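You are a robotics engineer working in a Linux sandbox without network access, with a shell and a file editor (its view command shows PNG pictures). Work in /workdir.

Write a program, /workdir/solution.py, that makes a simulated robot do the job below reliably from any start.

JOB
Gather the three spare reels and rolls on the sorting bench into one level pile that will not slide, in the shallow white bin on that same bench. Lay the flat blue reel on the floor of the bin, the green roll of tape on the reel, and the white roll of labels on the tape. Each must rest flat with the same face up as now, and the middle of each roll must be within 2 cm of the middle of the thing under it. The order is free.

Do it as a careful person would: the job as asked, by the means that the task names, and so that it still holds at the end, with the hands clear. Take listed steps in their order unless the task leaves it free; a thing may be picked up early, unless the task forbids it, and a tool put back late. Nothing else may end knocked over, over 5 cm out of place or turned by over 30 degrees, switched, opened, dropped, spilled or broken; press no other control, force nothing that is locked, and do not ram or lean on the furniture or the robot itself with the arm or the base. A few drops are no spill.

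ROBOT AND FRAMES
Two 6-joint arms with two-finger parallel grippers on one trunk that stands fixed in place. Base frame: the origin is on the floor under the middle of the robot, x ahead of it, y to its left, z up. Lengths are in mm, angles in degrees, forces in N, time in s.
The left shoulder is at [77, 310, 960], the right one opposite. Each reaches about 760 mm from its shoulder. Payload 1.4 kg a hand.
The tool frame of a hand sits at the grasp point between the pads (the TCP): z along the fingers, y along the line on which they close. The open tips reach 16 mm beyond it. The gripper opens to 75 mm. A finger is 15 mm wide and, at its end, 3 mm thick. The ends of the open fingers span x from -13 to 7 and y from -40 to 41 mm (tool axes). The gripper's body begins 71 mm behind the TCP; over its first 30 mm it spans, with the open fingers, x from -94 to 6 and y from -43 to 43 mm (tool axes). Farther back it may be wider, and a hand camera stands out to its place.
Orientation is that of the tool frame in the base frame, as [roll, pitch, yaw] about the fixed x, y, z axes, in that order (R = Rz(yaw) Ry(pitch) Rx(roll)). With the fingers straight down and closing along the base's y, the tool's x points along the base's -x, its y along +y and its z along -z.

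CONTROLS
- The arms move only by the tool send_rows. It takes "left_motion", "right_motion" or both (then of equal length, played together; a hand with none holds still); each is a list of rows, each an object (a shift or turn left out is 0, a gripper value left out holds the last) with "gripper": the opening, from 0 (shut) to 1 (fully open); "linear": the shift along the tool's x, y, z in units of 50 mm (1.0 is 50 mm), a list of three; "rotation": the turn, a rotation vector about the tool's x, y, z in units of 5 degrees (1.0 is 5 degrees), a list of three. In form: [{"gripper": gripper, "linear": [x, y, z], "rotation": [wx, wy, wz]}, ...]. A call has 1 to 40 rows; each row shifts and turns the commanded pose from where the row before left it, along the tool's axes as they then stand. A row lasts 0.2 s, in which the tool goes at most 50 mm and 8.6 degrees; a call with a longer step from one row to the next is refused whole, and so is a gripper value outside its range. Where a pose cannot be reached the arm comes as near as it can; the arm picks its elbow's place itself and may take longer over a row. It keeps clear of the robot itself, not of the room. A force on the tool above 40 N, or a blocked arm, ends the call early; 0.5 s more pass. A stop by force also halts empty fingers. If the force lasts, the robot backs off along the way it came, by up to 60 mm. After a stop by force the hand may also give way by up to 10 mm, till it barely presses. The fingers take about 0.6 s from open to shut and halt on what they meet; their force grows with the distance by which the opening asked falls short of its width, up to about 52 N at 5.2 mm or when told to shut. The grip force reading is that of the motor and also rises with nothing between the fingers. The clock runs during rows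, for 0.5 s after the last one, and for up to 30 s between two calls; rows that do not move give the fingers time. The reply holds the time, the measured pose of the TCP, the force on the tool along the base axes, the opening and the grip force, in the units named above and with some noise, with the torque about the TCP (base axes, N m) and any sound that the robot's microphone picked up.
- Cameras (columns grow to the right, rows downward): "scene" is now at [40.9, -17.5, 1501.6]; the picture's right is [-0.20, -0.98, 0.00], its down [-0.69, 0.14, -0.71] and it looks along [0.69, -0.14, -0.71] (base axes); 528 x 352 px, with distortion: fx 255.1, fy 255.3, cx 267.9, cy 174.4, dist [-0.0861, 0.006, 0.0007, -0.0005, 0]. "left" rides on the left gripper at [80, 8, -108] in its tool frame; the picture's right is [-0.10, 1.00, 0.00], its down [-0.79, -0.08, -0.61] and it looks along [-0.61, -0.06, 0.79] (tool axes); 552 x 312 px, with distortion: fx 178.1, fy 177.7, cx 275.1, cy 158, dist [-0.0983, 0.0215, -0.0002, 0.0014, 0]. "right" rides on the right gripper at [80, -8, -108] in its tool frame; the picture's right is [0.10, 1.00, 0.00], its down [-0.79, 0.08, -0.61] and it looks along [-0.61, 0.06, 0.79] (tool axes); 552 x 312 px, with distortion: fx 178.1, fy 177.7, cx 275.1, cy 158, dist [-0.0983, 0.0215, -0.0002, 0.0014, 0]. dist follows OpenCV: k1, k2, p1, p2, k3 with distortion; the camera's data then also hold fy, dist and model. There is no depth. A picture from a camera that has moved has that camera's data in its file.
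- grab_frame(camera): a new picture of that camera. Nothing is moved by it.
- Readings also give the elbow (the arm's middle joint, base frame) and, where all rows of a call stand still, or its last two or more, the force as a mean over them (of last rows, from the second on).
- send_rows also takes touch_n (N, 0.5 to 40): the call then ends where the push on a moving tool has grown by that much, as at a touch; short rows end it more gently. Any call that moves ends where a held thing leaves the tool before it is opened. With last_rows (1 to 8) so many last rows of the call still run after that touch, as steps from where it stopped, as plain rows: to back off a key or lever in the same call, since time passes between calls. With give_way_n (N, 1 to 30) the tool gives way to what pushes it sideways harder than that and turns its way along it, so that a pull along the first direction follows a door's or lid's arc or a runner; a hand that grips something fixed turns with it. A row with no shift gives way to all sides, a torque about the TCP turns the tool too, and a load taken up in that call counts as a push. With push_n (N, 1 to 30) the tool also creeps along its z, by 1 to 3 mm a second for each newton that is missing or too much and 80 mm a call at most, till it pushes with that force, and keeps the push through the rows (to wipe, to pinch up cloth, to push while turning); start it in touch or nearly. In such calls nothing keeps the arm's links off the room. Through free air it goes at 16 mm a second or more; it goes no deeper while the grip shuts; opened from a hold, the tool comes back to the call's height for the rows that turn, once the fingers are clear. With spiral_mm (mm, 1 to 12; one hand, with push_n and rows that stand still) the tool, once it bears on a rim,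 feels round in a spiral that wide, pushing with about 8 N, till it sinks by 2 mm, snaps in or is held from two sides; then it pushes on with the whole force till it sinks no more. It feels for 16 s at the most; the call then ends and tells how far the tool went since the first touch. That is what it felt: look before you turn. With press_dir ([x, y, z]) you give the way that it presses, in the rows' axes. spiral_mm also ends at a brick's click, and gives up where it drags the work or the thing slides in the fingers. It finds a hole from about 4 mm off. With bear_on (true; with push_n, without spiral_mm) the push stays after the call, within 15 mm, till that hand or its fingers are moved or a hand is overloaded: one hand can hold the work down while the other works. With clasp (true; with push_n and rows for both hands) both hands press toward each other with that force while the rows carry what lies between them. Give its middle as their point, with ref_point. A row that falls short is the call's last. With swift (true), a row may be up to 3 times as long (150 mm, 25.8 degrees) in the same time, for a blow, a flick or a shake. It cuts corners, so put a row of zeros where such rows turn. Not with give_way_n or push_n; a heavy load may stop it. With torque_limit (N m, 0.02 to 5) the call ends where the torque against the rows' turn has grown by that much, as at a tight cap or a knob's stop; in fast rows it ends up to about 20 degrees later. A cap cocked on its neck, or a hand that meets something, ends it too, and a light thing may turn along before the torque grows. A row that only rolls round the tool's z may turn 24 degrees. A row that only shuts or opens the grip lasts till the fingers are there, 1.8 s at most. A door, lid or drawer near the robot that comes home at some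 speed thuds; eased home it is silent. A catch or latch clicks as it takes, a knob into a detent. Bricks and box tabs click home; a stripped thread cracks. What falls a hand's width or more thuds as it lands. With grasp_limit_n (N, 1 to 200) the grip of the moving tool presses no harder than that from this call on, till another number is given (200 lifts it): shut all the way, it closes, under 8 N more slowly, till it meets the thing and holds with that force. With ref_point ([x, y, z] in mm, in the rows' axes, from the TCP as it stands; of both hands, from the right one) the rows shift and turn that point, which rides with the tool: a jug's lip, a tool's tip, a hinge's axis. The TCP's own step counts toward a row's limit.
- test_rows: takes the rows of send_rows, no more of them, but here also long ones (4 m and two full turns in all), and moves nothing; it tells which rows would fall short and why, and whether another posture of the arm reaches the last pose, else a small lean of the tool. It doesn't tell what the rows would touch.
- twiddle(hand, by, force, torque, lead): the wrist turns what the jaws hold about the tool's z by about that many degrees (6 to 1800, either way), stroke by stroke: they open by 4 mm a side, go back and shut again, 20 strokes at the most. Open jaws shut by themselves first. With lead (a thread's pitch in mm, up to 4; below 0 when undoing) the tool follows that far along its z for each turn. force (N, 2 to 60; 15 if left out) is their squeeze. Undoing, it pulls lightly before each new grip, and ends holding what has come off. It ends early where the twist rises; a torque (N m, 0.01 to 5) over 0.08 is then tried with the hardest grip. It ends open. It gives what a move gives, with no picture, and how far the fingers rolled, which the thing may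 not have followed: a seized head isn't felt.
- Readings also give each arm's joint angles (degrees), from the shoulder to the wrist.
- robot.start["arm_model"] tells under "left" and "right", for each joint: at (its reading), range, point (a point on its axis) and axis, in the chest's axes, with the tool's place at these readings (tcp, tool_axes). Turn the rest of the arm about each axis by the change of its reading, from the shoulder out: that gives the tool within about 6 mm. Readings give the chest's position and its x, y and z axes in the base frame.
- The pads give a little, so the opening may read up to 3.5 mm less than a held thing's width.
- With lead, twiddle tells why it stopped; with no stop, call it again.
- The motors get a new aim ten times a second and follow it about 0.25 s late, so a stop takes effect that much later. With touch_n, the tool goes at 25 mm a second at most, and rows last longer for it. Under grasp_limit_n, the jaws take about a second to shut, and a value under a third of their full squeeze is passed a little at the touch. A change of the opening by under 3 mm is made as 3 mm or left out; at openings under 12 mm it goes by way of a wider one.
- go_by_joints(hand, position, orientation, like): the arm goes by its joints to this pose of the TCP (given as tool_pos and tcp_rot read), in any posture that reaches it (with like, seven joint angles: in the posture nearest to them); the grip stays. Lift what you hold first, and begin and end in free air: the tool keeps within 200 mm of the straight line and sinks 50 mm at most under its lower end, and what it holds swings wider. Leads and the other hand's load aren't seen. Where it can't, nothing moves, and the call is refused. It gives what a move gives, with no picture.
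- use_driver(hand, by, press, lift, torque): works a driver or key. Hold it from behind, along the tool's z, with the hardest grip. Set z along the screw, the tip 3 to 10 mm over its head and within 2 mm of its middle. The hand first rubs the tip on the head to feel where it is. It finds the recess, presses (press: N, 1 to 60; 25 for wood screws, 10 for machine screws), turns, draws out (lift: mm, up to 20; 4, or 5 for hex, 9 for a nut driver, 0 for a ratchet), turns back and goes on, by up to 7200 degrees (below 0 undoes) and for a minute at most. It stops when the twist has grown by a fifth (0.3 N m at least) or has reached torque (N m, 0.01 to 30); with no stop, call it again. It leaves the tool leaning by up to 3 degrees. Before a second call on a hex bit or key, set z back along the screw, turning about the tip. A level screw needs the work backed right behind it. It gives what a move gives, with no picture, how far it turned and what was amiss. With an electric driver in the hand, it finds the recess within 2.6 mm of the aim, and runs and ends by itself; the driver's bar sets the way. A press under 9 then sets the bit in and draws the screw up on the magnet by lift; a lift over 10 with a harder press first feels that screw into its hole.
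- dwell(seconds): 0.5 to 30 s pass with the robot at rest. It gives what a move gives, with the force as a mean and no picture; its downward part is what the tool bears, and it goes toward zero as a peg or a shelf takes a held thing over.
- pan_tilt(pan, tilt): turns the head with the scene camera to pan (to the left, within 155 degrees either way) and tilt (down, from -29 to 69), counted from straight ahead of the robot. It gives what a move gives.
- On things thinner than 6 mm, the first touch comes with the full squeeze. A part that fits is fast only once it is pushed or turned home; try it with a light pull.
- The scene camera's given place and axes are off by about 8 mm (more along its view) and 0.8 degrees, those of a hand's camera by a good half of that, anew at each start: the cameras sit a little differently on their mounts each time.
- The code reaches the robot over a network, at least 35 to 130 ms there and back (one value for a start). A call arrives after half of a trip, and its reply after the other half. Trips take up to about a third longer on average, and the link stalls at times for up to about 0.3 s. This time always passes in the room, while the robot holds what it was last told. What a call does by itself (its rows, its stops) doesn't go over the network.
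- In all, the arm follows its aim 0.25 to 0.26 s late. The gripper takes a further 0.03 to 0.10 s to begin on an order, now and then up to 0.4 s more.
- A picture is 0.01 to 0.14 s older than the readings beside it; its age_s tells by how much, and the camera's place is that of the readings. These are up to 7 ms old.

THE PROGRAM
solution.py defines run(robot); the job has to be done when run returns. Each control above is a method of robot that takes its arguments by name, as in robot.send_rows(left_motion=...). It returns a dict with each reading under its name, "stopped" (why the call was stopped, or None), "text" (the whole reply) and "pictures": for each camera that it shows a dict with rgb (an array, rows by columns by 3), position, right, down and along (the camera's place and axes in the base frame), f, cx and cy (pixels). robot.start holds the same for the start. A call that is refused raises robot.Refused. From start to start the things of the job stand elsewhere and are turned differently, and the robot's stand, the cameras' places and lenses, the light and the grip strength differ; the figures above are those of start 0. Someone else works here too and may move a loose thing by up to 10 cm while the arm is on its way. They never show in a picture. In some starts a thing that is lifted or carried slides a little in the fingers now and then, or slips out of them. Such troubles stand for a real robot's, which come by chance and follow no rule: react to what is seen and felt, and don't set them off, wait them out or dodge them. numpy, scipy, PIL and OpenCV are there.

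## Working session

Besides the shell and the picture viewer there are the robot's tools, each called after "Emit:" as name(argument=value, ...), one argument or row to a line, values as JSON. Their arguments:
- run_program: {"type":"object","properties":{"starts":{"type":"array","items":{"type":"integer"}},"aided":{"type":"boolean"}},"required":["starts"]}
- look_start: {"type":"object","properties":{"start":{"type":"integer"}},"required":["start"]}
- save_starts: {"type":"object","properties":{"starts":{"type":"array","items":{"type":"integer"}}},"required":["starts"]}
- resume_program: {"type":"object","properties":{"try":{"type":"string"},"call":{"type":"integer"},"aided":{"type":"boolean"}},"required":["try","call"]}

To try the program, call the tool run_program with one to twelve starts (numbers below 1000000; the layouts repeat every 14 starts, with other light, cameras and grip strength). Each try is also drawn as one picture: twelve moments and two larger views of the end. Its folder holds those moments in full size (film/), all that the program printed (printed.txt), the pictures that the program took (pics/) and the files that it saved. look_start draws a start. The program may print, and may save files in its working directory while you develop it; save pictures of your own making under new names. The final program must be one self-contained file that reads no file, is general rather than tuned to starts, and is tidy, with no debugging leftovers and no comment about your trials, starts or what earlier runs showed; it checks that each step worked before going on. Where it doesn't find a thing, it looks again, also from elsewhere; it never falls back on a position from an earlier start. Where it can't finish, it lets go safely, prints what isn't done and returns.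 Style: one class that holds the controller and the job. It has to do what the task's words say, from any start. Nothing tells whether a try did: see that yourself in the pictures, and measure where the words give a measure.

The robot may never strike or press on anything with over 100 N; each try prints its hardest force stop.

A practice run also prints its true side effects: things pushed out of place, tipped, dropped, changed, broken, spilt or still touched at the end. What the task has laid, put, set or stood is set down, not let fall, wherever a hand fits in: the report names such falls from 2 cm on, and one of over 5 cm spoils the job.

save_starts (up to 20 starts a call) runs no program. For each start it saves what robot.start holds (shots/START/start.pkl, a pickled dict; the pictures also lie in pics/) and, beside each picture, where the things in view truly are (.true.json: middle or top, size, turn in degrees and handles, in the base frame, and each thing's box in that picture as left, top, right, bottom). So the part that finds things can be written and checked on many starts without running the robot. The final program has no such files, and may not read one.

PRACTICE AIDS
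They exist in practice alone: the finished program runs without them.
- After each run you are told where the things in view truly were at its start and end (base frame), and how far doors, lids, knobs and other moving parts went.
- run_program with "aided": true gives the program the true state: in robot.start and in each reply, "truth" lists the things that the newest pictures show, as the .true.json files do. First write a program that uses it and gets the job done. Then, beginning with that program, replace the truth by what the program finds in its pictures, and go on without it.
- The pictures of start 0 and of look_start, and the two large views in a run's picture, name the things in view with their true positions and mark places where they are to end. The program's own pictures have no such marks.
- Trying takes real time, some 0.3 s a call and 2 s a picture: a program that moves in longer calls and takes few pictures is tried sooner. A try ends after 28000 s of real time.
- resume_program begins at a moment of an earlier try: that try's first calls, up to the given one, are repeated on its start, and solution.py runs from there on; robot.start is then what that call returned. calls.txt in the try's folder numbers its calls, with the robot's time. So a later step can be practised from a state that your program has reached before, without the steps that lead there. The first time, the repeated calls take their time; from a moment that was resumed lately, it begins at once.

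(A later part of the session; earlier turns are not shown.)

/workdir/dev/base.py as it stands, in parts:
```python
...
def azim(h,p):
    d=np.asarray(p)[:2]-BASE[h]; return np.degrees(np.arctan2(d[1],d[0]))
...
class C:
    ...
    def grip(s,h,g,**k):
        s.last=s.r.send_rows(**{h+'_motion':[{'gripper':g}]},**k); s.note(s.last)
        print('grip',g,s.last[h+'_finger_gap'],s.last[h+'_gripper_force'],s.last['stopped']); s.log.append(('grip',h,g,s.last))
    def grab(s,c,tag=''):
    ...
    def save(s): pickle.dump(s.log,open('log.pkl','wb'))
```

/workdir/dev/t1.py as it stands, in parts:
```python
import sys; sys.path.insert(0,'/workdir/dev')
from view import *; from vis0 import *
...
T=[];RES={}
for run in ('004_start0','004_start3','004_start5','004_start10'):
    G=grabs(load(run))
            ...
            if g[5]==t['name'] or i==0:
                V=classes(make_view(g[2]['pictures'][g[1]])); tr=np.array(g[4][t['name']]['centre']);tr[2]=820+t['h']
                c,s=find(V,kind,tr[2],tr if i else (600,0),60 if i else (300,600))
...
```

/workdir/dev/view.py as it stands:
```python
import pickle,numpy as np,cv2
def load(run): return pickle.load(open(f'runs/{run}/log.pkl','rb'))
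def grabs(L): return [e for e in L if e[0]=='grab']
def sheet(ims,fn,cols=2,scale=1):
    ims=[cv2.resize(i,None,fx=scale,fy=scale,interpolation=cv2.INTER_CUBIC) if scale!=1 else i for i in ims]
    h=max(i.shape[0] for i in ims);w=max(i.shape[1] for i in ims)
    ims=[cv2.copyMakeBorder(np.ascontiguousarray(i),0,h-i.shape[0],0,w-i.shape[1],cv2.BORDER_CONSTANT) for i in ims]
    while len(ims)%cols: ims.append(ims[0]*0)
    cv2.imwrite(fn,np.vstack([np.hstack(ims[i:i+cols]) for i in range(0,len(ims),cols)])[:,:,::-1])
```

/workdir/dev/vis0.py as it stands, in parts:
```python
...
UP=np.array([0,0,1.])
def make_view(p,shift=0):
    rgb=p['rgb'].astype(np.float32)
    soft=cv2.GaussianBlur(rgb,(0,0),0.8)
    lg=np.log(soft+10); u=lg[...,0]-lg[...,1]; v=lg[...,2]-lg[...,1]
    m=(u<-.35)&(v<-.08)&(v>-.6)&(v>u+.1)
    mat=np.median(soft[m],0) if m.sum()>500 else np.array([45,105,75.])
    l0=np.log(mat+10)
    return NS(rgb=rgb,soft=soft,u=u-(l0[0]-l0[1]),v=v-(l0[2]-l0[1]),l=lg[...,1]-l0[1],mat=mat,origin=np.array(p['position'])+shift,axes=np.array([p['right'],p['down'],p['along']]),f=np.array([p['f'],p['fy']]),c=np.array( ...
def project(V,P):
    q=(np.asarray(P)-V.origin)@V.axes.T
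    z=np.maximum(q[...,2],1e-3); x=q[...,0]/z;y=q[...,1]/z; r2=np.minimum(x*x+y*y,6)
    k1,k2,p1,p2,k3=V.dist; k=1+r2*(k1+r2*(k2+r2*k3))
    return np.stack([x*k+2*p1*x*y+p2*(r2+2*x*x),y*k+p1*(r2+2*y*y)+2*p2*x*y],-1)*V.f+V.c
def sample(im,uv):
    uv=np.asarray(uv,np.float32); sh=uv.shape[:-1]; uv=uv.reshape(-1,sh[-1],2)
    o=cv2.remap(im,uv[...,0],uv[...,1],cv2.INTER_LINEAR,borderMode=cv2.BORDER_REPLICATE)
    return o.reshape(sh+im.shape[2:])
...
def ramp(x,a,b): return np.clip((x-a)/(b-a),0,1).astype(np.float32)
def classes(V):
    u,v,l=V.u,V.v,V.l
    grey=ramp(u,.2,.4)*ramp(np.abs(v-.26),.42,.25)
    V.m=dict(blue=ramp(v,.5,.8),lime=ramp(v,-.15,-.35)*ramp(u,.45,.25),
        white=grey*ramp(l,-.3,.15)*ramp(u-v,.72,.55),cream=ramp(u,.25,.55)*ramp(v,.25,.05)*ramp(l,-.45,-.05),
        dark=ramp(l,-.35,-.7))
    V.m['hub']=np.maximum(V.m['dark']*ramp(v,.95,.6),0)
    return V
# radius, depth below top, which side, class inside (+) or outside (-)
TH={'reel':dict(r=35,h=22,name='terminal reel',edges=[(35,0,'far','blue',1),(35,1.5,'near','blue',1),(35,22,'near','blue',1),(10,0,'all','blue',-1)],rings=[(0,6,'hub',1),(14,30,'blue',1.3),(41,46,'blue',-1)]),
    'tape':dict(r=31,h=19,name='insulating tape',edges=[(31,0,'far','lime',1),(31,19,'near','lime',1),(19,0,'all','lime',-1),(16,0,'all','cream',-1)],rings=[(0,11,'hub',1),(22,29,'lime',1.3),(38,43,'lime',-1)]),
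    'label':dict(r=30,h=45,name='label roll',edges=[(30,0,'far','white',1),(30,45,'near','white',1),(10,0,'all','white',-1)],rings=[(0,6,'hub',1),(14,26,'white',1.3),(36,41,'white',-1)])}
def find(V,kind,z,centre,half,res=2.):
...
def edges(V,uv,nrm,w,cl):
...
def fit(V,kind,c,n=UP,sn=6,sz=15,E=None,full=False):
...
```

View /tmp/h.png

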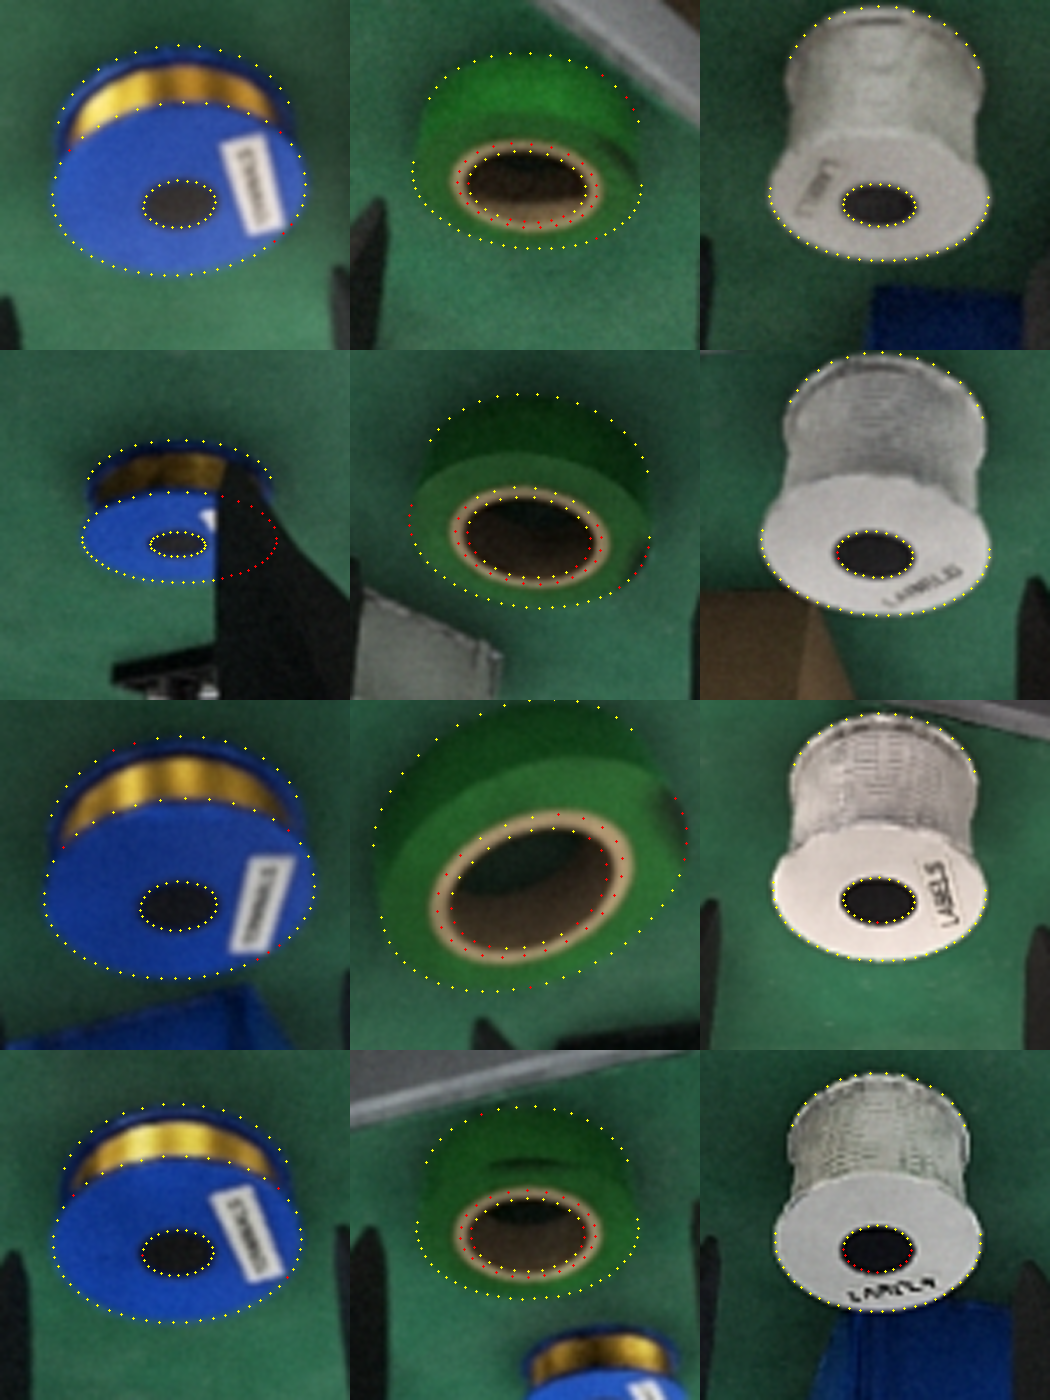

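```bash
cd /workdir; cat > dev/t2.py <<'E'
import sys; sys.path.insert(0,'/workdir/dev')
from view import *; from vis0 import *
from scipy.optimize import least_squares
np.set_printoptions(precision=2,suppress=True,linewidth=200)
P=[]
def toolview(p,rd,h):
    V=classes(make_view(p)); sg=1 if h=='left' else -1
    al=np.array([-.6095,-.06*sg,.7905]); rt=np.array([-.098*sg,.9952,0]); rt-=al*(al@rt); al/=np.linalg.norm(al); rt/=np.linalg.norm(rt)
    V.origin=np.array([80,8.*sg,-108]); V.axes=np.array([rt,np.cross(al,rt),al]); V.o0=V.origin.copy(); V.gap=rd[h+'_finger_gap']; V.h=h
    V.m['finger']=ramp(V.l,-.25,-.6)*ramp(V.v,.9,.6)
    return V
for s in range(14):
    d=pickle.load(open(f'shots/{s}/start.pkl','rb'))
    for h in ('left','right'): P.append(toolview(d['pictures'][h],d,h))
ZI=np.array([13,9,4,-2,-10,-18,-26.]); ZO=np.array([14,10,5,0,-6,-12,-18,-24.])
def model(m,gap):
    xi=m[:7]; yo=m[7:15]
    zi=np.linspace(13,-26,16); zo=np.linspace(14,-24,16)
    I=np.stack([np.interp(-zi,-ZI,xi),0*zi+gap/2,zi],1)
    O=np.stack([0*zo+m[15],gap/2+np.interp(-zo,-ZO,yo),zo],1)
    tip=np.array([[m[16],gap/2+.5,16],[m[16],gap/2+2,16]])
    return [I,O,tip]
def pts(V,m,sh):
    V.origin=V.o0+sh; U=[];N=[]
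    for sg in (1,-1):
        M=model(m,V.gap); mid=project(V,np.array([0,sg*(V.gap/2+3),-5]))
        for k,L in enumerate(M):
            uv=project(V,L*[1,sg,1]); t=np.gradient(uv,axis=0); n=t[:,::-1]*[1,-1]; n/=np.linalg.norm(n,axis=1)[:,None]
            want=[np.array([-sg,0]),np.array([sg,0]),np.array([0,-1])][k]
            n*=np.sign(n@want)[:,None]; U.append(uv);N.append(n)
    return np.vstack(U),np.vstack(N)
def calib(V,m):
    g=np.array([[x,y,z] for x in np.arange(-12,12.1,2) for y in np.arange(-12,12.1,2) for z in np.arange(-16,16.1,4)])
    best=None
    uv0,n=pts(V,m,np.zeros(3))
    J=np.stack([pts(V,m,d)[0]-uv0 for d in np.eye(3)],-1)
    U=uv0[None]+np.einsum('pij,gj->gpi',J,g)
    S=(sample(V.m['finger'],U-2*n)-sample(V.m['finger'],U+2*n)).mean(1)
    sh=g[S.argmax()]
    for w in (4,3,2):
        uv,n=pts(V,m,sh); off,ok=edges(V,uv,n,w,'finger'); tg=uv+off[:,None]*n
        r=least_squares(lambda s:np.sum((pts(V,m,s)[0]-tg)*n,1)*ok,sh,loss='cauchy',f_scale=.7); sh=r.x
    return sh,tg,n,ok,r.fun
m=np.r_[[-4,-8,-11,-14,-20,-27,-33],[3,4.5,6,7,9.5,12,14.5,17],5,3]
for it in range(5):
    C=[calib(V,m) for V in P]
    def f(x):
        r=[np.sum((pts(V,x[:17],x[17+3*i:20+3*i])[0]-c[1])*c[2],1)*c[3] for i,(V,c) in enumerate(zip(P,C))]
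        return np.concatenate(r+[x[17:]/6,[(x[15]-5)*2],(x[:17]-m)*.05])
    r=least_squares(f,np.r_[m,np.concatenate([c[0] for c in C])],loss='soft_l1',f_scale=.5,max_nfev=8); m=r.x[:17]
    print(m,np.mean([c[0] for c in C],0),np.std([c[0] for c in C],0),np.median([np.sqrt(np.mean(c[4]**2)) for c in C]))
C=[calib(V,m) for V in P];T=[]
for V,c in zip(P,C):
    print(V.h,c[0],'%.2f %.2f'%(c[3].mean(),np.sqrt(np.mean(c[4]**2))),end=' | ')
    im=cv2.resize(np.clip(V.rgb[120:200,195:355]*2,0,255).astype(np.uint8),None,fx=4,fy=4,interpolation=cv2.INTER_CUBIC)
    for p in pts(V,m,c[0])[0]: cv2.circle(im,tuple(((p-[195,120]+.5)*4-.5).round().astype(int).tolist()),1,(255,0,0),-1)
    T.append(im)
sheet(T[2:8],'/tmp/h.png',2)
np.save('/tmp/m.npy',m)
for run in ('004_start0','004_start5'):
    print()
    for g in grabs(load(run))[1:33:1]:
        if g[1]!='scene':
            V=toolview(g[2]['pictures'][g[1]],g[3],g[1]); c=calib(V,m); print(g[1][0],int(V.gap),c[0].round(1),'%.2f %.2f'%(c[3].mean(),np.sqrt(np.mean(c[4]**2))),end=' | ')
E
time python3 dev/t2.py
```

```text
[ -3.32  -7.2  -11.4  -16.27 -21.65 -26.55 -32.11   3.72   4.52   5.4    6.35   6.88   9.03  11.59  14.14   6.95   2.93] [2.02 0.8  0.45] [3.36 3.13 4.38] 0.7699119656024321
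[ -8.41 -12.03 -16.53 -21.19 -26.13 -31.2  -36.85   2.52   3.29   4.14   5.14   6.05   7.17   9.74  12.21   5.27   0.23] [1.69 0.78 0.67] [3.44 3.13 4.39] 0.3346640368348892
[ -7.74 -11.53 -16.01 -20.78 -25.73 -30.88 -36.16   2.08   2.96   3.8    4.71   5.77   6.78   9.04  11.61   5.27  -0.69] [-1.9   0.76  2.13] [3.38 3.13 4.37] 0.2531903618098058
[ -7.44 -11.14 -15.71 -20.48 -25.48 -30.62 -36.05   1.98   3.05   3.87   4.77   5.82   6.88   9.09  11.64   5.24  -0.79] [-2.1   0.77  1.19] [3.37 3.12 4.39] 0.25995776952897326
[ -7.29 -10.98 -15.57 -20.37 -25.39 -30.55 -36.01   1.76   2.99   3.79   4.69   5.75   6.78   8.95  11.49   5.25  -0.92] [-2.    0.77  0.94] [3.37 3.12 4.39] 0.2607004777366234
left [-3.29 -2.4  -2.56] 0.85 0.18 | right [1.98 7.12 2.08] 0.96 0.27 | left [-3.31  1.88  0.4 ] 0.87 0.34 | right [-0.94  2.71 -1.94] 0.96 0.21 | left [1.78 2.79 5.46] 0.85 0.32 | right [-5.01  1.07  6.26] 0.97 0.25 | left [-5.66 -3.03  3.77] 0.85 0.16 | right [-3.13  5.17  8.84] 0.87 0.35 | left [ 0.4   2.53 -5.22] 0.85 0.19 | right [ 1.37 -0.14 -1.67] 0.96 0.24 | left [-7.72 -5.78  8.3 ] 0.84 0.16 | right [-0.94 -1.05 -3.79] 0.90 0.24 | left [-2.04  2.37  1.  ] 0.91 0.35 | right [ 1.52 -1.69  6.7 ] 0.93 0.39 | left [-1.27  1.66  4.29] 0.87 0.19 | right [-3.75  3.88  1.42] 0.84 0.25 | left [-1.99 -3.3  -2.78] 0.68 0.50 | right [-5.62  5.54 -3.44] 0.85 0.46 | left [-7.7  -3.15  3.53] 0.87 0.29 | right [-5.26  3.95  0.99] 0.66 0.16 | left [ 3.53  1.84 -0.33] 0.78 0.40 | right [ 1.21 -3.09 -9.65] 0.91 0.24 | left [-7.8   0.4   6.17] 0.84 0.19 | right [ 3.5   1.03 -4.67] 0.93 0.12 | left [-2.2  -0.08 -1.8 ] 0.90 0.16 | right [ 0.11 -2.94  2.34] 0.94 0.38 | left [ 1.33  4.43 -1.88] 0.87 0.27 | right [-6.08 -0.15 -0.82] 0.94 0.18 | 
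l 75 [-3.3 -2.4 -2.3] 0.94 0.33 | l 38 [-4.  -2.3 -1.1] 0.85 0.40 | l 0 [  5.1  -1.5 -14.4] 0.43 0.10 | l 74 [-3.3 -2.4 -2.4] 0.94 0.21 | l 74 [-3.3 -2.4 -2.6] 0.94 0.19 | l 74 [-3.2 -2.4 -2.9] 0.91 0.21 | l 74 [-3.2 -2.4 -2.8] 0.93 0.21 | l 74 [-3.4 -2.3 -2.7] 0.90 0.37 | l 74 [-3.2 -2.4 -2.7] 0.94 0.35 | l 74 [-3.3 -2.4 -2.7] 0.81 0.25 | l 74 [-3.3 -2.4 -2.6] 0.81 0.25 | l 74 [-3.3 -2.5 -2.9] 0.84 0.39 | r 75 [1.9 7.2 2.8] 0.82 0.29 | r 75 [2. 7. 2.] 0.90 0.27 | r 75 [2.  7.1 2. ] 0.88 0.48 | r 75 [2.  7.1 2.1] 0.91 0.27 | r 75 [1.8 7.1 2.6] 0.90 0.30 | r 75 [2.  7.1 2. ] 0.87 0.47 | r 75 [2.  7.1 2.1] 0.90 0.36 | r 75 [2.  7.1 1.9] 0.93 0.40 | r 75 [2.  7.1 2. ] 0.91 0.29 | r 75 [1.9 7.1 2.2] 0.91 0.35 | r 75 [1.9 7.1 2.1] 0.91 0.20 | r 75 [2.  7.2 2. ] 0.90 0.51 | r 75 [1.9 7.1 2.2] 0.93 0.26 | r 75 [2.2 7.1 1.3] 0.94 0.28 | r 75 [1.9 7.1 2.1] 0.94 0.23 | r 75 [1.9 7.3 1.3] 0.76 0.34 | r 75 [2.  7.2 1.3] 0.79 0.28 | r 75 [2.1 7.1 1.4] 0.82 0.37 | 
l 74 [-7.6 -5.8  8. ] 0.90 0.48 | l 38 [-8.4 -5.9  9.7] 0.85 0.38 | l 0 [ 1.2 -5.6 -3.5] 0.47 0.15 | l 74 [-7.7 -5.7  8. ] 0.91 0.42 | l 74 [-7.7 -5.8  8.2] 0.90 0.40 | l 74 [-7.7 -5.8  8.2] 0.94 0.20 | l 74 [-7.7 -5.8  8.2] 0.87 0.52 | l 74 [-7.9 -5.9  8.5] 0.87 0.24 | l 74 [-7.7 -5.8  8.2] 0.87 0.36 | l 74 [-7.7 -5.8  8.1] 0.87 0.32 | l 74 [-7.7 -5.8  8.1] 0.90 0.29 | l 74 [-7.6 -5.8  8.1] 0.85 0.16 | l 74 [-7.8 -5.8  8.3] 0.76 0.37 | l 74 [-7.7 -5.8  7.9] 0.76 0.37 | l 74 [-7.6 -5.8  8.3] 0.69 0.24 | l 74 [-7.6 -5.7  8.2] 0.74 0.28 | l 74 [-7.7 -5.8  8.4] 0.87 0.17 | l 74 [-7.7 -5.8  8.4] 0.74 0.34 | l 74 [-7.7 -5.8  8.4] 0.81 0.40 | l 74 [-7.7 -5.8  8.4] 0.85 0.30 | l 74 [-7.7 -5.8  8.3] 0.82 0.11 | r 74 [-0.9 -1.  -3.8] 0.85 0.33 | r 74 [-0.9 -1.1 -3.9] 0.84 0.28 | r 74 [-0.9 -1.1 -3.6] 0.78 0.28 | r 74 [-0.9 -1.  -4.2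] 0.85 0.28 | r 74 [-0.8 -1.1 -4.2] 0.87 0.28 | r 74 [-0.9 -1.  -4. ] 0.85 0.32 | r 74 [-0.8 -1.  -4.2] 0.79 0.26 | r 74 [-0.9 -1.  -4.1] 0.88 0.27 | r 74 [-0.9 -1.  -4.1] 0.88 0.30 | 
real	0m30.632s
user	0m32.652s
sys	0m0.472s
```

View /tmp/h.png

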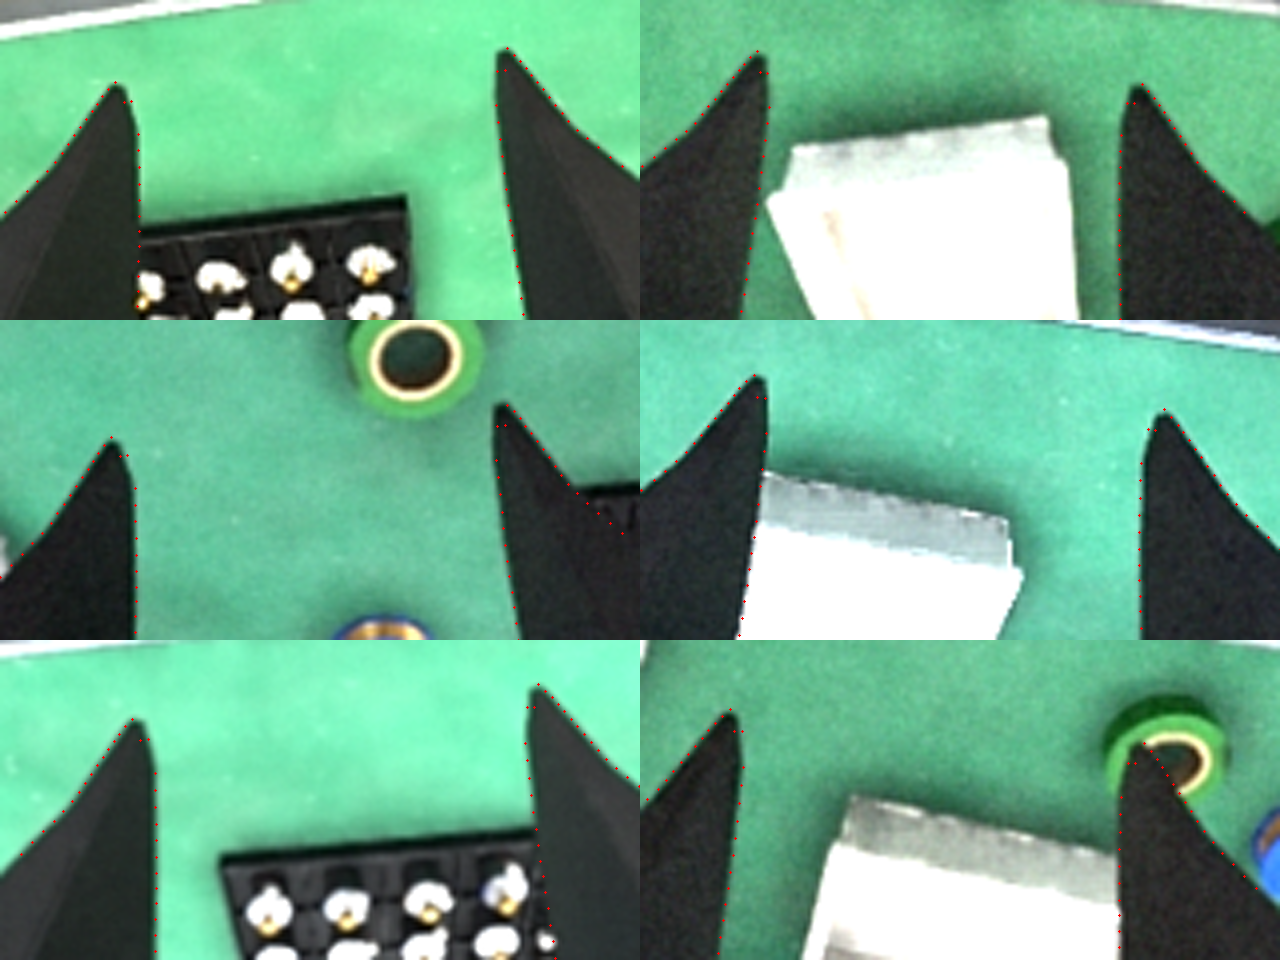

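```bash
cd /workdir; sed -i "s/(10,0,'all','blue',-1)/(10.4,0,'all','blue',-1)/; s/(19,0,'all','lime',-1),(16,0/(20.5,0,'all','lime',-1),(16.6,0/; s/(10,0,'all','white',-1)/(10.4,0,'all','white',-1)/; s/(22,29,'lime'/(23,29,'lime'/" dev/vis0.py
python3 - <<'E'
import re
s=open('/workdir/dev/t2.py').read()
s=s[:s.index("C=[calib(V,m) for V in P];T=[]")]
s=s.replace("0*zi+gap/2,zi","0*zi+gap/2+.4,zi").replace("gap/2+.5,16","gap/2+.9,16").replace("gap/2+2,16","gap/2+2.4,16")
s=s.replace("m=np.r_[[-4,-8,-11,-14,-20,-27,-33],[3,4.5,6,7,9.5,12,14.5,17],5,3]","m=np.load('/tmp/m.npy'); m[:7]+=1; m[15:]+=1")
s=s.replace("[x[17:]/6,[(x[15]-5)*2]","[x[17:]/6,x[17::3].mean(keepdims=True)*10,[(x[15]-6)*2]").replace("range(5)","range(3)")
s+='''
np.save('/tmp/m2.npy',m)
from base import *
for run in ('004_start0','004_start3','004_start5','004_start10'):
    G=grabs(load(run)); SH={}
    for h in ('left','right'):
        c=[calib(toolview(g[2]['pictures'][h],g[3],h),m)[0] for g in [g for g in G if g[1]==h and g[3][h+'_finger_gap']>70][:5]]
        if c: SH[h]=np.median(c,0)
    for i,g in enumerate(G):
        for kind,t in TH.items():
            if g[5]==t['name']:
                h=g[1]; R=Ro.from_euler('xyz',g[3][h+'_tcp_rot'],degrees=True).as_matrix(); tp=np.array(g[3][h+'_tool_pos'])
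                V=classes(make_view(g[2]['pictures'][h],R@SH[h])); tr=np.array(g[4][t['name']]['centre']);tr[2]=820+t['h']
                c,s=find(V,kind,tr[2],tr,60); o=fit(V,kind,c)
                Re=Ro.align_vectors([UP],[o.n])[0]; e=tr-Re.apply(o.c-tp)-tp
                Z=Ro.from_euler('z',-azim(h,tr),degrees=True)
                if run!='004_start3': print(run[9:],i,h[0],kind,'q%.2f'%o.q,'tcp err(r,t,z)',Z.apply(e).round(1),'n',Z.apply(np.degrees(o.n))[:2].round(1),'rel',Z.apply(tr-tp).round(0))
'''
open('/workdir/dev/t3.py','w').write(s)
E
python3 dev/t3.py
```

```text
[ -6.48 -10.26 -14.81 -19.55 -24.62 -29.67 -35.13   2.14   3.64   4.29   5.28   6.27   7.42   9.53  12.14   6.43   0.7 ] [-0.56  0.78 -0.95] [3.4  3.13 4.46] 0.26400905259778695
[ -6.61 -10.31 -14.86 -19.59 -24.64 -29.71 -35.24   2.18   3.51   4.28   5.19   6.24   7.29   9.48  12.03   6.52   0.54] [-0.01  0.78 -0.13] [3.41 3.14 4.45] 0.25702084364256167
[ -6.91 -10.61 -15.15 -19.82 -24.82 -29.93 -35.48   2.38   3.61   4.36   5.28   6.32   7.41   9.66  12.21   6.48   0.82] [-0.02  0.77 -0.08] [3.41 3.14 4.44] 0.2555343856273786
0 4 l reel q0.86 tcp err(r,t,z) [-3.5 -1.8  5.8] n [4.4 0.7] rel [  43.   -2. -144.]
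0 5 l reel q0.90 tcp err(r,t,z) [-2.3 -1.4  6.3] n [3.9 0.8] rel [ 20.   0. -97.]
0 6 l reel q0.92 tcp err(r,t,z) [-2.6 -2.9  6.4] n [4.  0.8] rel [ 19. -23. -92.]
0 7 l reel q0.88 tcp err(r,t,z) [-2.5 -0.7  6. ] n [4.  0.4] rel [ 21.  -3. -91.]
0 8 l reel q0.92 tcp err(r,t,z) [-1.6 -3.9  6.7] n [3.9 0.3] rel [ 21.  30. -92.]
0 9 l reel q0.90 tcp err(r,t,z) [-2.8 -2.1  5.9] n [4.1 0.3] rel [ 20.   0. -94.]
0 10 l reel q0.94 tcp err(r,t,z) [-2.6 -3.9  6.4] n [3.9 0.7] rel [ 22.  -0. -56.]
0 11 l reel q0.94 tcp err(r,t,z) [-2.  -3.1  7.3] n [3.7 0.5] rel [ 16.   0. -44.]
0 12 l reel q0.92 tcp err(r,t,z) [-2.2 -3.5  6.7] n [3.6 0.9] rel [ 23.   0. -51.]
0 14 r tape q0.98 tcp err(r,t,z) [1.8 9.2 6.2] n [2.8 0.2] rel [  39.    1. -144.]
0 15 r tape q0.98 tcp err(r,t,z) [2.2 6.8 4.1] n [2.6 0.6] rel [ 21.  -1. -96.]
0 16 r tape q0.94 tcp err(r,t,z) [2.5 4.6 4.8] n [2.5 1.2] rel [ 20. -21. -94.]
0 17 r tape q0.94 tcp err(r,t,z) [3.1 7.1 4.6] n [1.7 0.9] rel [ 20.  -4. -93.]
0 18 r tape q0.94 tcp err(r,t,z) [3.  6.6 3.9] n [2.5 0.5] rel [ 21.  23. -92.]
0 19 r tape q0.93 tcp err(r,t,z) [2.8 5.  3.6] n [2.4 0.8] rel [ 20.   4. -92.]
0 20 r tape q0.97 tcp err(r,t,z) [1.8 4.5 5. ] n [2.3 1. ] rel [ 18.  -1. -70.]
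0 21 r tape q0.91 tcp err(r,t,z) [1.4 5.  3.9] n [2.8 0.4] rel [ 21.  -1. -34.]
0 22 r tape q0.93 tcp err(r,t,z) [1.2 5.2 4.2] n [2.3 1. ] rel [ 23.  -0. -47.]
0 24 r label q1.00 tcp err(r,t,z) [ 7.4  1.5 21.7] n [5.5 1.4] rel [  42.   -3. -138.]
0 25 r label q1.00 tcp err(r,t,z) [-0.6  1.8  7.4] n [3.2 1.2] rel [  18.   -0. -103.]
0 26 r label q1.00 tcp err(r,t,z) [-0.8 -1.6  7.4] n [3.1 1.8] rel [ 20. -22. -96.]
0 27 r label q1.00 tcp err(r,t,z) [-0.5  1.1  7. ] n [3.1 1.4] rel [ 21.  -4. -92.]
0 28 r label q1.00 tcp err(r,t,z) [-0.  -0.5  7.4] n [2.9 1.2] rel [ 20.  27. -96.]
0 29 r label q1.00 tcp err(r,t,z) [ 0.2 -1.   7.1] n [2.8 1.5] rel [ 19.   3. -95.]
0 30 r label q1.00 tcp err(r,t,z) [-1.2 -2.1  5. ] n [2.5 1. ] rel [ 22.   1. -51.]
0 31 r label q1.00 tcp err(r,t,z) [-1.2 -1.4  7. ] n [2.7 1.4] rel [ 19.  -1. -36.]
0 32 r label q1.00 tcp err(r,t,z) [-0.8 -1.3  6.8] n [2.8 1.5] rel [ 21.  -0. -54.]
5 4 l reel q0.86 tcp err(r,t,z) [-4.3 -4.   2.8] n [ 3.2 -1.8] rel [  44.    1. -144.]
5 5 l reel q0.93 tcp err(r,t,z) [-3.1 -3.6  4.2] n [ 2.7 -1.7] rel [ 16.   2. -96.]
5 6 l reel q0.95 tcp err(r,t,z) [-2.7 -1.6  4.4] n [ 2.9 -1.5] rel [ 20. -28. -90.]
5 7 l reel q0.93 tcp err(r,t,z) [-2.7 -2.1  3.9] n [ 2.5 -1.6] rel [ 20.  -2. -91.]
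5 8 l reel q0.93 tcp err(r,t,z) [-2.5 -3.5  3.7] n [ 2.2 -1.5] rel [ 20.  27. -91.]
5 9 l reel q0.95 tcp err(r,t,z) [-3.1 -3.6  3.7] n [ 2.6 -1.4] rel [ 21.   4. -90.]
5 10 l reel q0.93 tcp err(r,t,z) [-3.1 -3.6  3.9] n [ 2.  -1.6] rel [ 21.  -0. -63.]
5 11 l reel q0.91 tcp err(r,t,z) [-2.7 -3.5  4.6] n [ 2.2 -1.6] rel [ 17.  -1. -45.]
5 12 l reel q0.92 tcp err(r,t,z) [-2.8 -3.4  4.4] n [ 2.2 -1.7] rel [ 21.  -0. -56.]
5 14 l tape q1.00 tcp err(r,t,z) [-1.9 -0.4  4.3] n [ 3.1 -2.6] rel [  39.   -0. -141.]
5 15 l tape q0.97 tcp err(r,t,z) [ 0.  -1.7  4.5] n [ 2.1 -2.1] rel [ 20.  -2. -95.]
5 16 l tape q0.98 tcp err(r,t,z) [-0.2 -2.3  3.9] n [ 2.6 -1.3] rel [ 20. -16. -94.]
5 17 l tape q0.98 tcp err(r,t,z) [-0.8 -0.1  3.9] n [ 2.5 -1.9] rel [ 20.  -3. -94.]
5 18 l tape q0.98 tcp err(r,t,z) [-0.6 -0.4  4.1] n [ 2.2 -2.1] rel [ 21.  17. -94.]
5 19 l tape q0.98 tcp err(r,t,z) [-1.  -2.3  3.7] n [ 2.6 -1.7] rel [ 21.   2. -94.]
5 20 l tape q0.98 tcp err(r,t,z) [-0.9 -2.2  4.1] n [ 2.4 -1.8] rel [ 19.   2. -66.]
5 21 l tape q0.93 tcp err(r,t,z) [-1.6 -1.8  3.6] n [ 2.4 -2.5] rel [ -8.  49. -34.]
5 22 l tape q0.94 tcp err(r,t,z) [-1.5 -1.7  2.6] n [ 2.4 -2.4] rel [ -5.  53. -50.]
5 24 r label q1.00 tcp err(r,t,z) [ 0.3 -0.7  2.9] n [1.2 0.1] rel [  40.    0. -144.]
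5 25 r label q1.00 tcp err(r,t,z) [0.4 0.5 2.8] n [ 0.9 -0.5] rel [ 20.   0. -95.]
5 26 r label q1.00 tcp err(r,t,z) [ 0.5 -1.   2.6] n [ 0.9 -0.1] rel [ 21. -15. -92.]
5 27 r label q1.00 tcp err(r,t,z) [-0.7  1.1  2.4] n [ 1.3 -0.3] rel [ 20.  -2. -92.]
5 28 r label q1.00 tcp err(r,t,z) [-0.9  0.5  2.2] n [ 1.3 -0.4] rel [ 21.  15. -93.]
5 29 r label q1.00 tcp err(r,t,z) [ 0.  -1.1  2.4] n [ 1.  -0.2] rel [ 19.   1. -96.]
5 30 r label q1.00 tcp err(r,t,z) [-1.1 -0.6  3. ] n [ 1.3 -0.3] rel [ 19.  -0. -67.]
5 31 r label q1.00 tcp err(r,t,z) [-1.3 -1.4  2.6] n [ 1.2 -0.2] rel [ 21.   0. -35.]
5 32 r label q1.00 tcp err(r,t,z) [-1.  -0.7  2.3] n [ 1.2 -0.3] rel [ 24.   0. -51.]
10 4 l reel q0.83 tcp err(r,t,z) [-4.1  1.4 -4.4] n [-3.9 -0.3] rel [  39.    1. -145.]
10 5 l reel q0.93 tcp err(r,t,z) [-3.6  1.3 -5. ] n [-3.8 -0.1] rel [ 20.  -0. -96.]
10 6 l reel q0.93 tcp err(r,t,z) [-3.9  0.9 -4.2] n [-4.1 -0.2] rel [ 21. -22. -91.]
10 7 l reel q0.92 tcp err(r,t,z) [-3.3  2.3 -4.5] n [-4.3  0.2] rel [ 21.  -0. -92.]
10 8 l reel q0.92 tcp err(r,t,z) [-3.2  4.2 -5.5] n [-4. -0.] rel [ 21.  20. -92.]
10 9 l reel q0.93 tcp err(r,t,z) [-3.2  1.4 -5.6] n [-4.2 -0.2] rel [ 20.   2. -92.]
10 10 l reel q0.95 tcp err(r,t,z) [-2.9  1.8 -4.9] n [-4.6  0. ] rel [ 17.  -0. -70.]
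10 11 l reel q0.97 tcp err(r,t,z) [-3.4  1.8 -4.2] n [-4.6 -0.1] rel [ 21.   0. -36.]
10 12 l reel q0.93 tcp err(r,t,z) [-3.2  1.3 -4.6] n [-4.6  0. ] rel [ 23.  -0. -50.]
10 14 l tape q0.96 tcp err(r,t,z) [-2.1  1.  -6. ] n [-4.1  0.1] rel [  40.    1. -145.]
10 15 l tape q0.97 tcp err(r,t,z) [-1.9  2.4 -6. ] n [-4.3 -0.4] rel [ 20.   0. -95.]
10 16 l tape q0.98 tcp err(r,t,z) [-1.8  0.7 -4.9] n [-4.9  0.1] rel [ 21. -15. -93.]
10 17 l tape q0.99 tcp err(r,t,z) [-1.4  3.3 -6. ] n [-4.8  0.2] rel [ 21.  -1. -93.]
10 18 l tape q0.97 tcp err(r,t,z) [-1.4  3.6 -6.1] n [-4.9  0.7] rel [ 21.  14. -93.]
10 19 l tape q0.97 tcp err(r,t,z) [-2.   1.8 -6.7] n [-4.3  0.1] rel [ 21.   3. -94.]
10 20 l tape q0.98 tcp err(r,t,z) [-2.2  1.7 -5.7] n [-4.4  0.2] rel [ 16.  -1. -66.]
10 21 l tape q0.99 tcp err(r,t,z) [-2.5  2.9 -5.8] n [-4.2 -0.3] rel [ 21.  -0. -34.]
10 22 l tape q0.97 tcp err(r,t,z) [-2.2  3.3 -6.4] n [-4.3 -0.2] rel [ 23.  -0. -52.]
10 24 r label q1.00 tcp err(r,t,z) [-1.1 -2.1 -1.2] n [-2.8  0.4] rel [  41.    1. -141.]
10 25 r label q1.00 tcp err(r,t,z) [-0.7 -2.3 -1.5] n [-3.1  0. ] rel [ 18.  -0. -98.]
10 26 r label q0.99 tcp err(r,t,z) [-1.  -3.2 -2. ] n [-3.   0.3] rel [ 20. -23. -95.]
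10 27 r label q1.00 tcp err(r,t,z) [-1.4 -0.8 -1.6] n [-2.8  0.3] rel [ 20.  -2. -92.]
10 28 r label q1.00 tcp err(r,t,z) [-0.8 -2.  -1.7] n [-3.   0.5] rel [ 22.  23. -92.]
10 29 r label q1.00 tcp err(r,t,z) [-1.  -2.2 -2.2] n [-3.   0.2] rel [ 21.   2. -93.]
10 30 r label q1.00 tcp err(r,t,z) [-1.4 -3.  -2.6] n [-2.9  0.1] rel [ 17.   1. -63.]
10 31 r label q1.00 tcp err(r,t,z) [-1.8 -3.4 -2. ] n [-2.9  0.3] rel [ 20.   1. -39.]
10 32 r label q1.00 tcp err(r,t,z) [-1.7 -3.7 -2.3] n [-3.1  0.5] rel [ 23.   0. -52.]
```

```bash
cd /workdir; python3 - <<'E'
import sys; sys.path.insert(0,'/workdir/dev')
from view import *; from vis0 import *
np.set_printoptions(precision=1,suppress=True,linewidth=200)
s=open('dev/t2.py').read(); exec(s[s.index('def toolview'):s.index('for s in range(14)')])
d=pickle.load(open('shots/0/start.pkl','rb')); V=toolview(d['pictures']['left'],d,'left'); V.origin=V.origin+[-1.3,-2.4,-3.5]
K=np.array([[V.f[0],0,V.c[0]],[0,V.f[1],V.c[1]],[0,0,1]])
for uv in [(160,220),(415,215),(195,250),(185,270),(395,258),(225,292),(365,285),(400,245)]:
    r=np.r_[cv2.undistortPoints(np.array([[uv]],float),K,V.dist)[0,0],1]@V.axes
    print(uv,[V.origin+r*(x-V.origin[0])/r[0] for x in (6,-5,-15)])
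G=grabs(load('004_start10')); im=lambda i:G[i][2]['pictures'][G[i][1]]['rgb']
G3=grabs(load('004_start0'))
d3=pickle.load(open('shots/3/start.pkl','rb'));d10=pickle.load(open('shots/10/start.pkl','rb'))
br=lambda a:(255*(a/255.)**.6).astype(np.uint8)
sheet([im(34)[0:200,150:400],G3[34][2]['pictures']['right']['rgb'][0:200,150:400],br(d3['pictures']['scene']['rgb'][80:280,250:500]),br(d10['pictures']['scene']['rgb'][0:200,100:350])],'/tmp/h.png',2,2.8)
E
```

```text
(160, 220) [array([  6. , -61.5, -62.2]), array([ -5. , -71.7, -54.7]), array([-15. , -80.9, -48. ])]
(415, 215) [array([  6. ,  62.1, -67.6]), array([ -5. ,  70.7, -61. ]), array([-15. ,  78.4, -54.9])]
(195, 250) [array([  6. , -36.4, -77.9]), array([ -5. , -42.8, -72.8]), array([-15. , -48.5, -68.2])]
(185, 270) [array([  6. , -38. , -86.2]), array([ -5. , -44.6, -82.3]), array([-15. , -50.5, -78.8])]
(395, 258) [array([  6.,  44., -85.]), array([ -5. ,  49.9, -81. ]), array([-15. ,  55.1, -77.4])]
(225, 292) [array([  6. , -19.7, -93.6]), array([ -5. , -23.5, -90.9]), array([-15. , -27. , -88.5])]
(365, 285) [array([  6. ,  29.6, -93.1]), array([ -5. ,  33.3, -90.3]), array([-15. ,  36.6, -87.8])]
(400, 245) [array([  6. ,  48.4, -80.3]), array([ -5. ,  54.9, -75.6]), array([-15. ,  60.8, -71.3])]
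```

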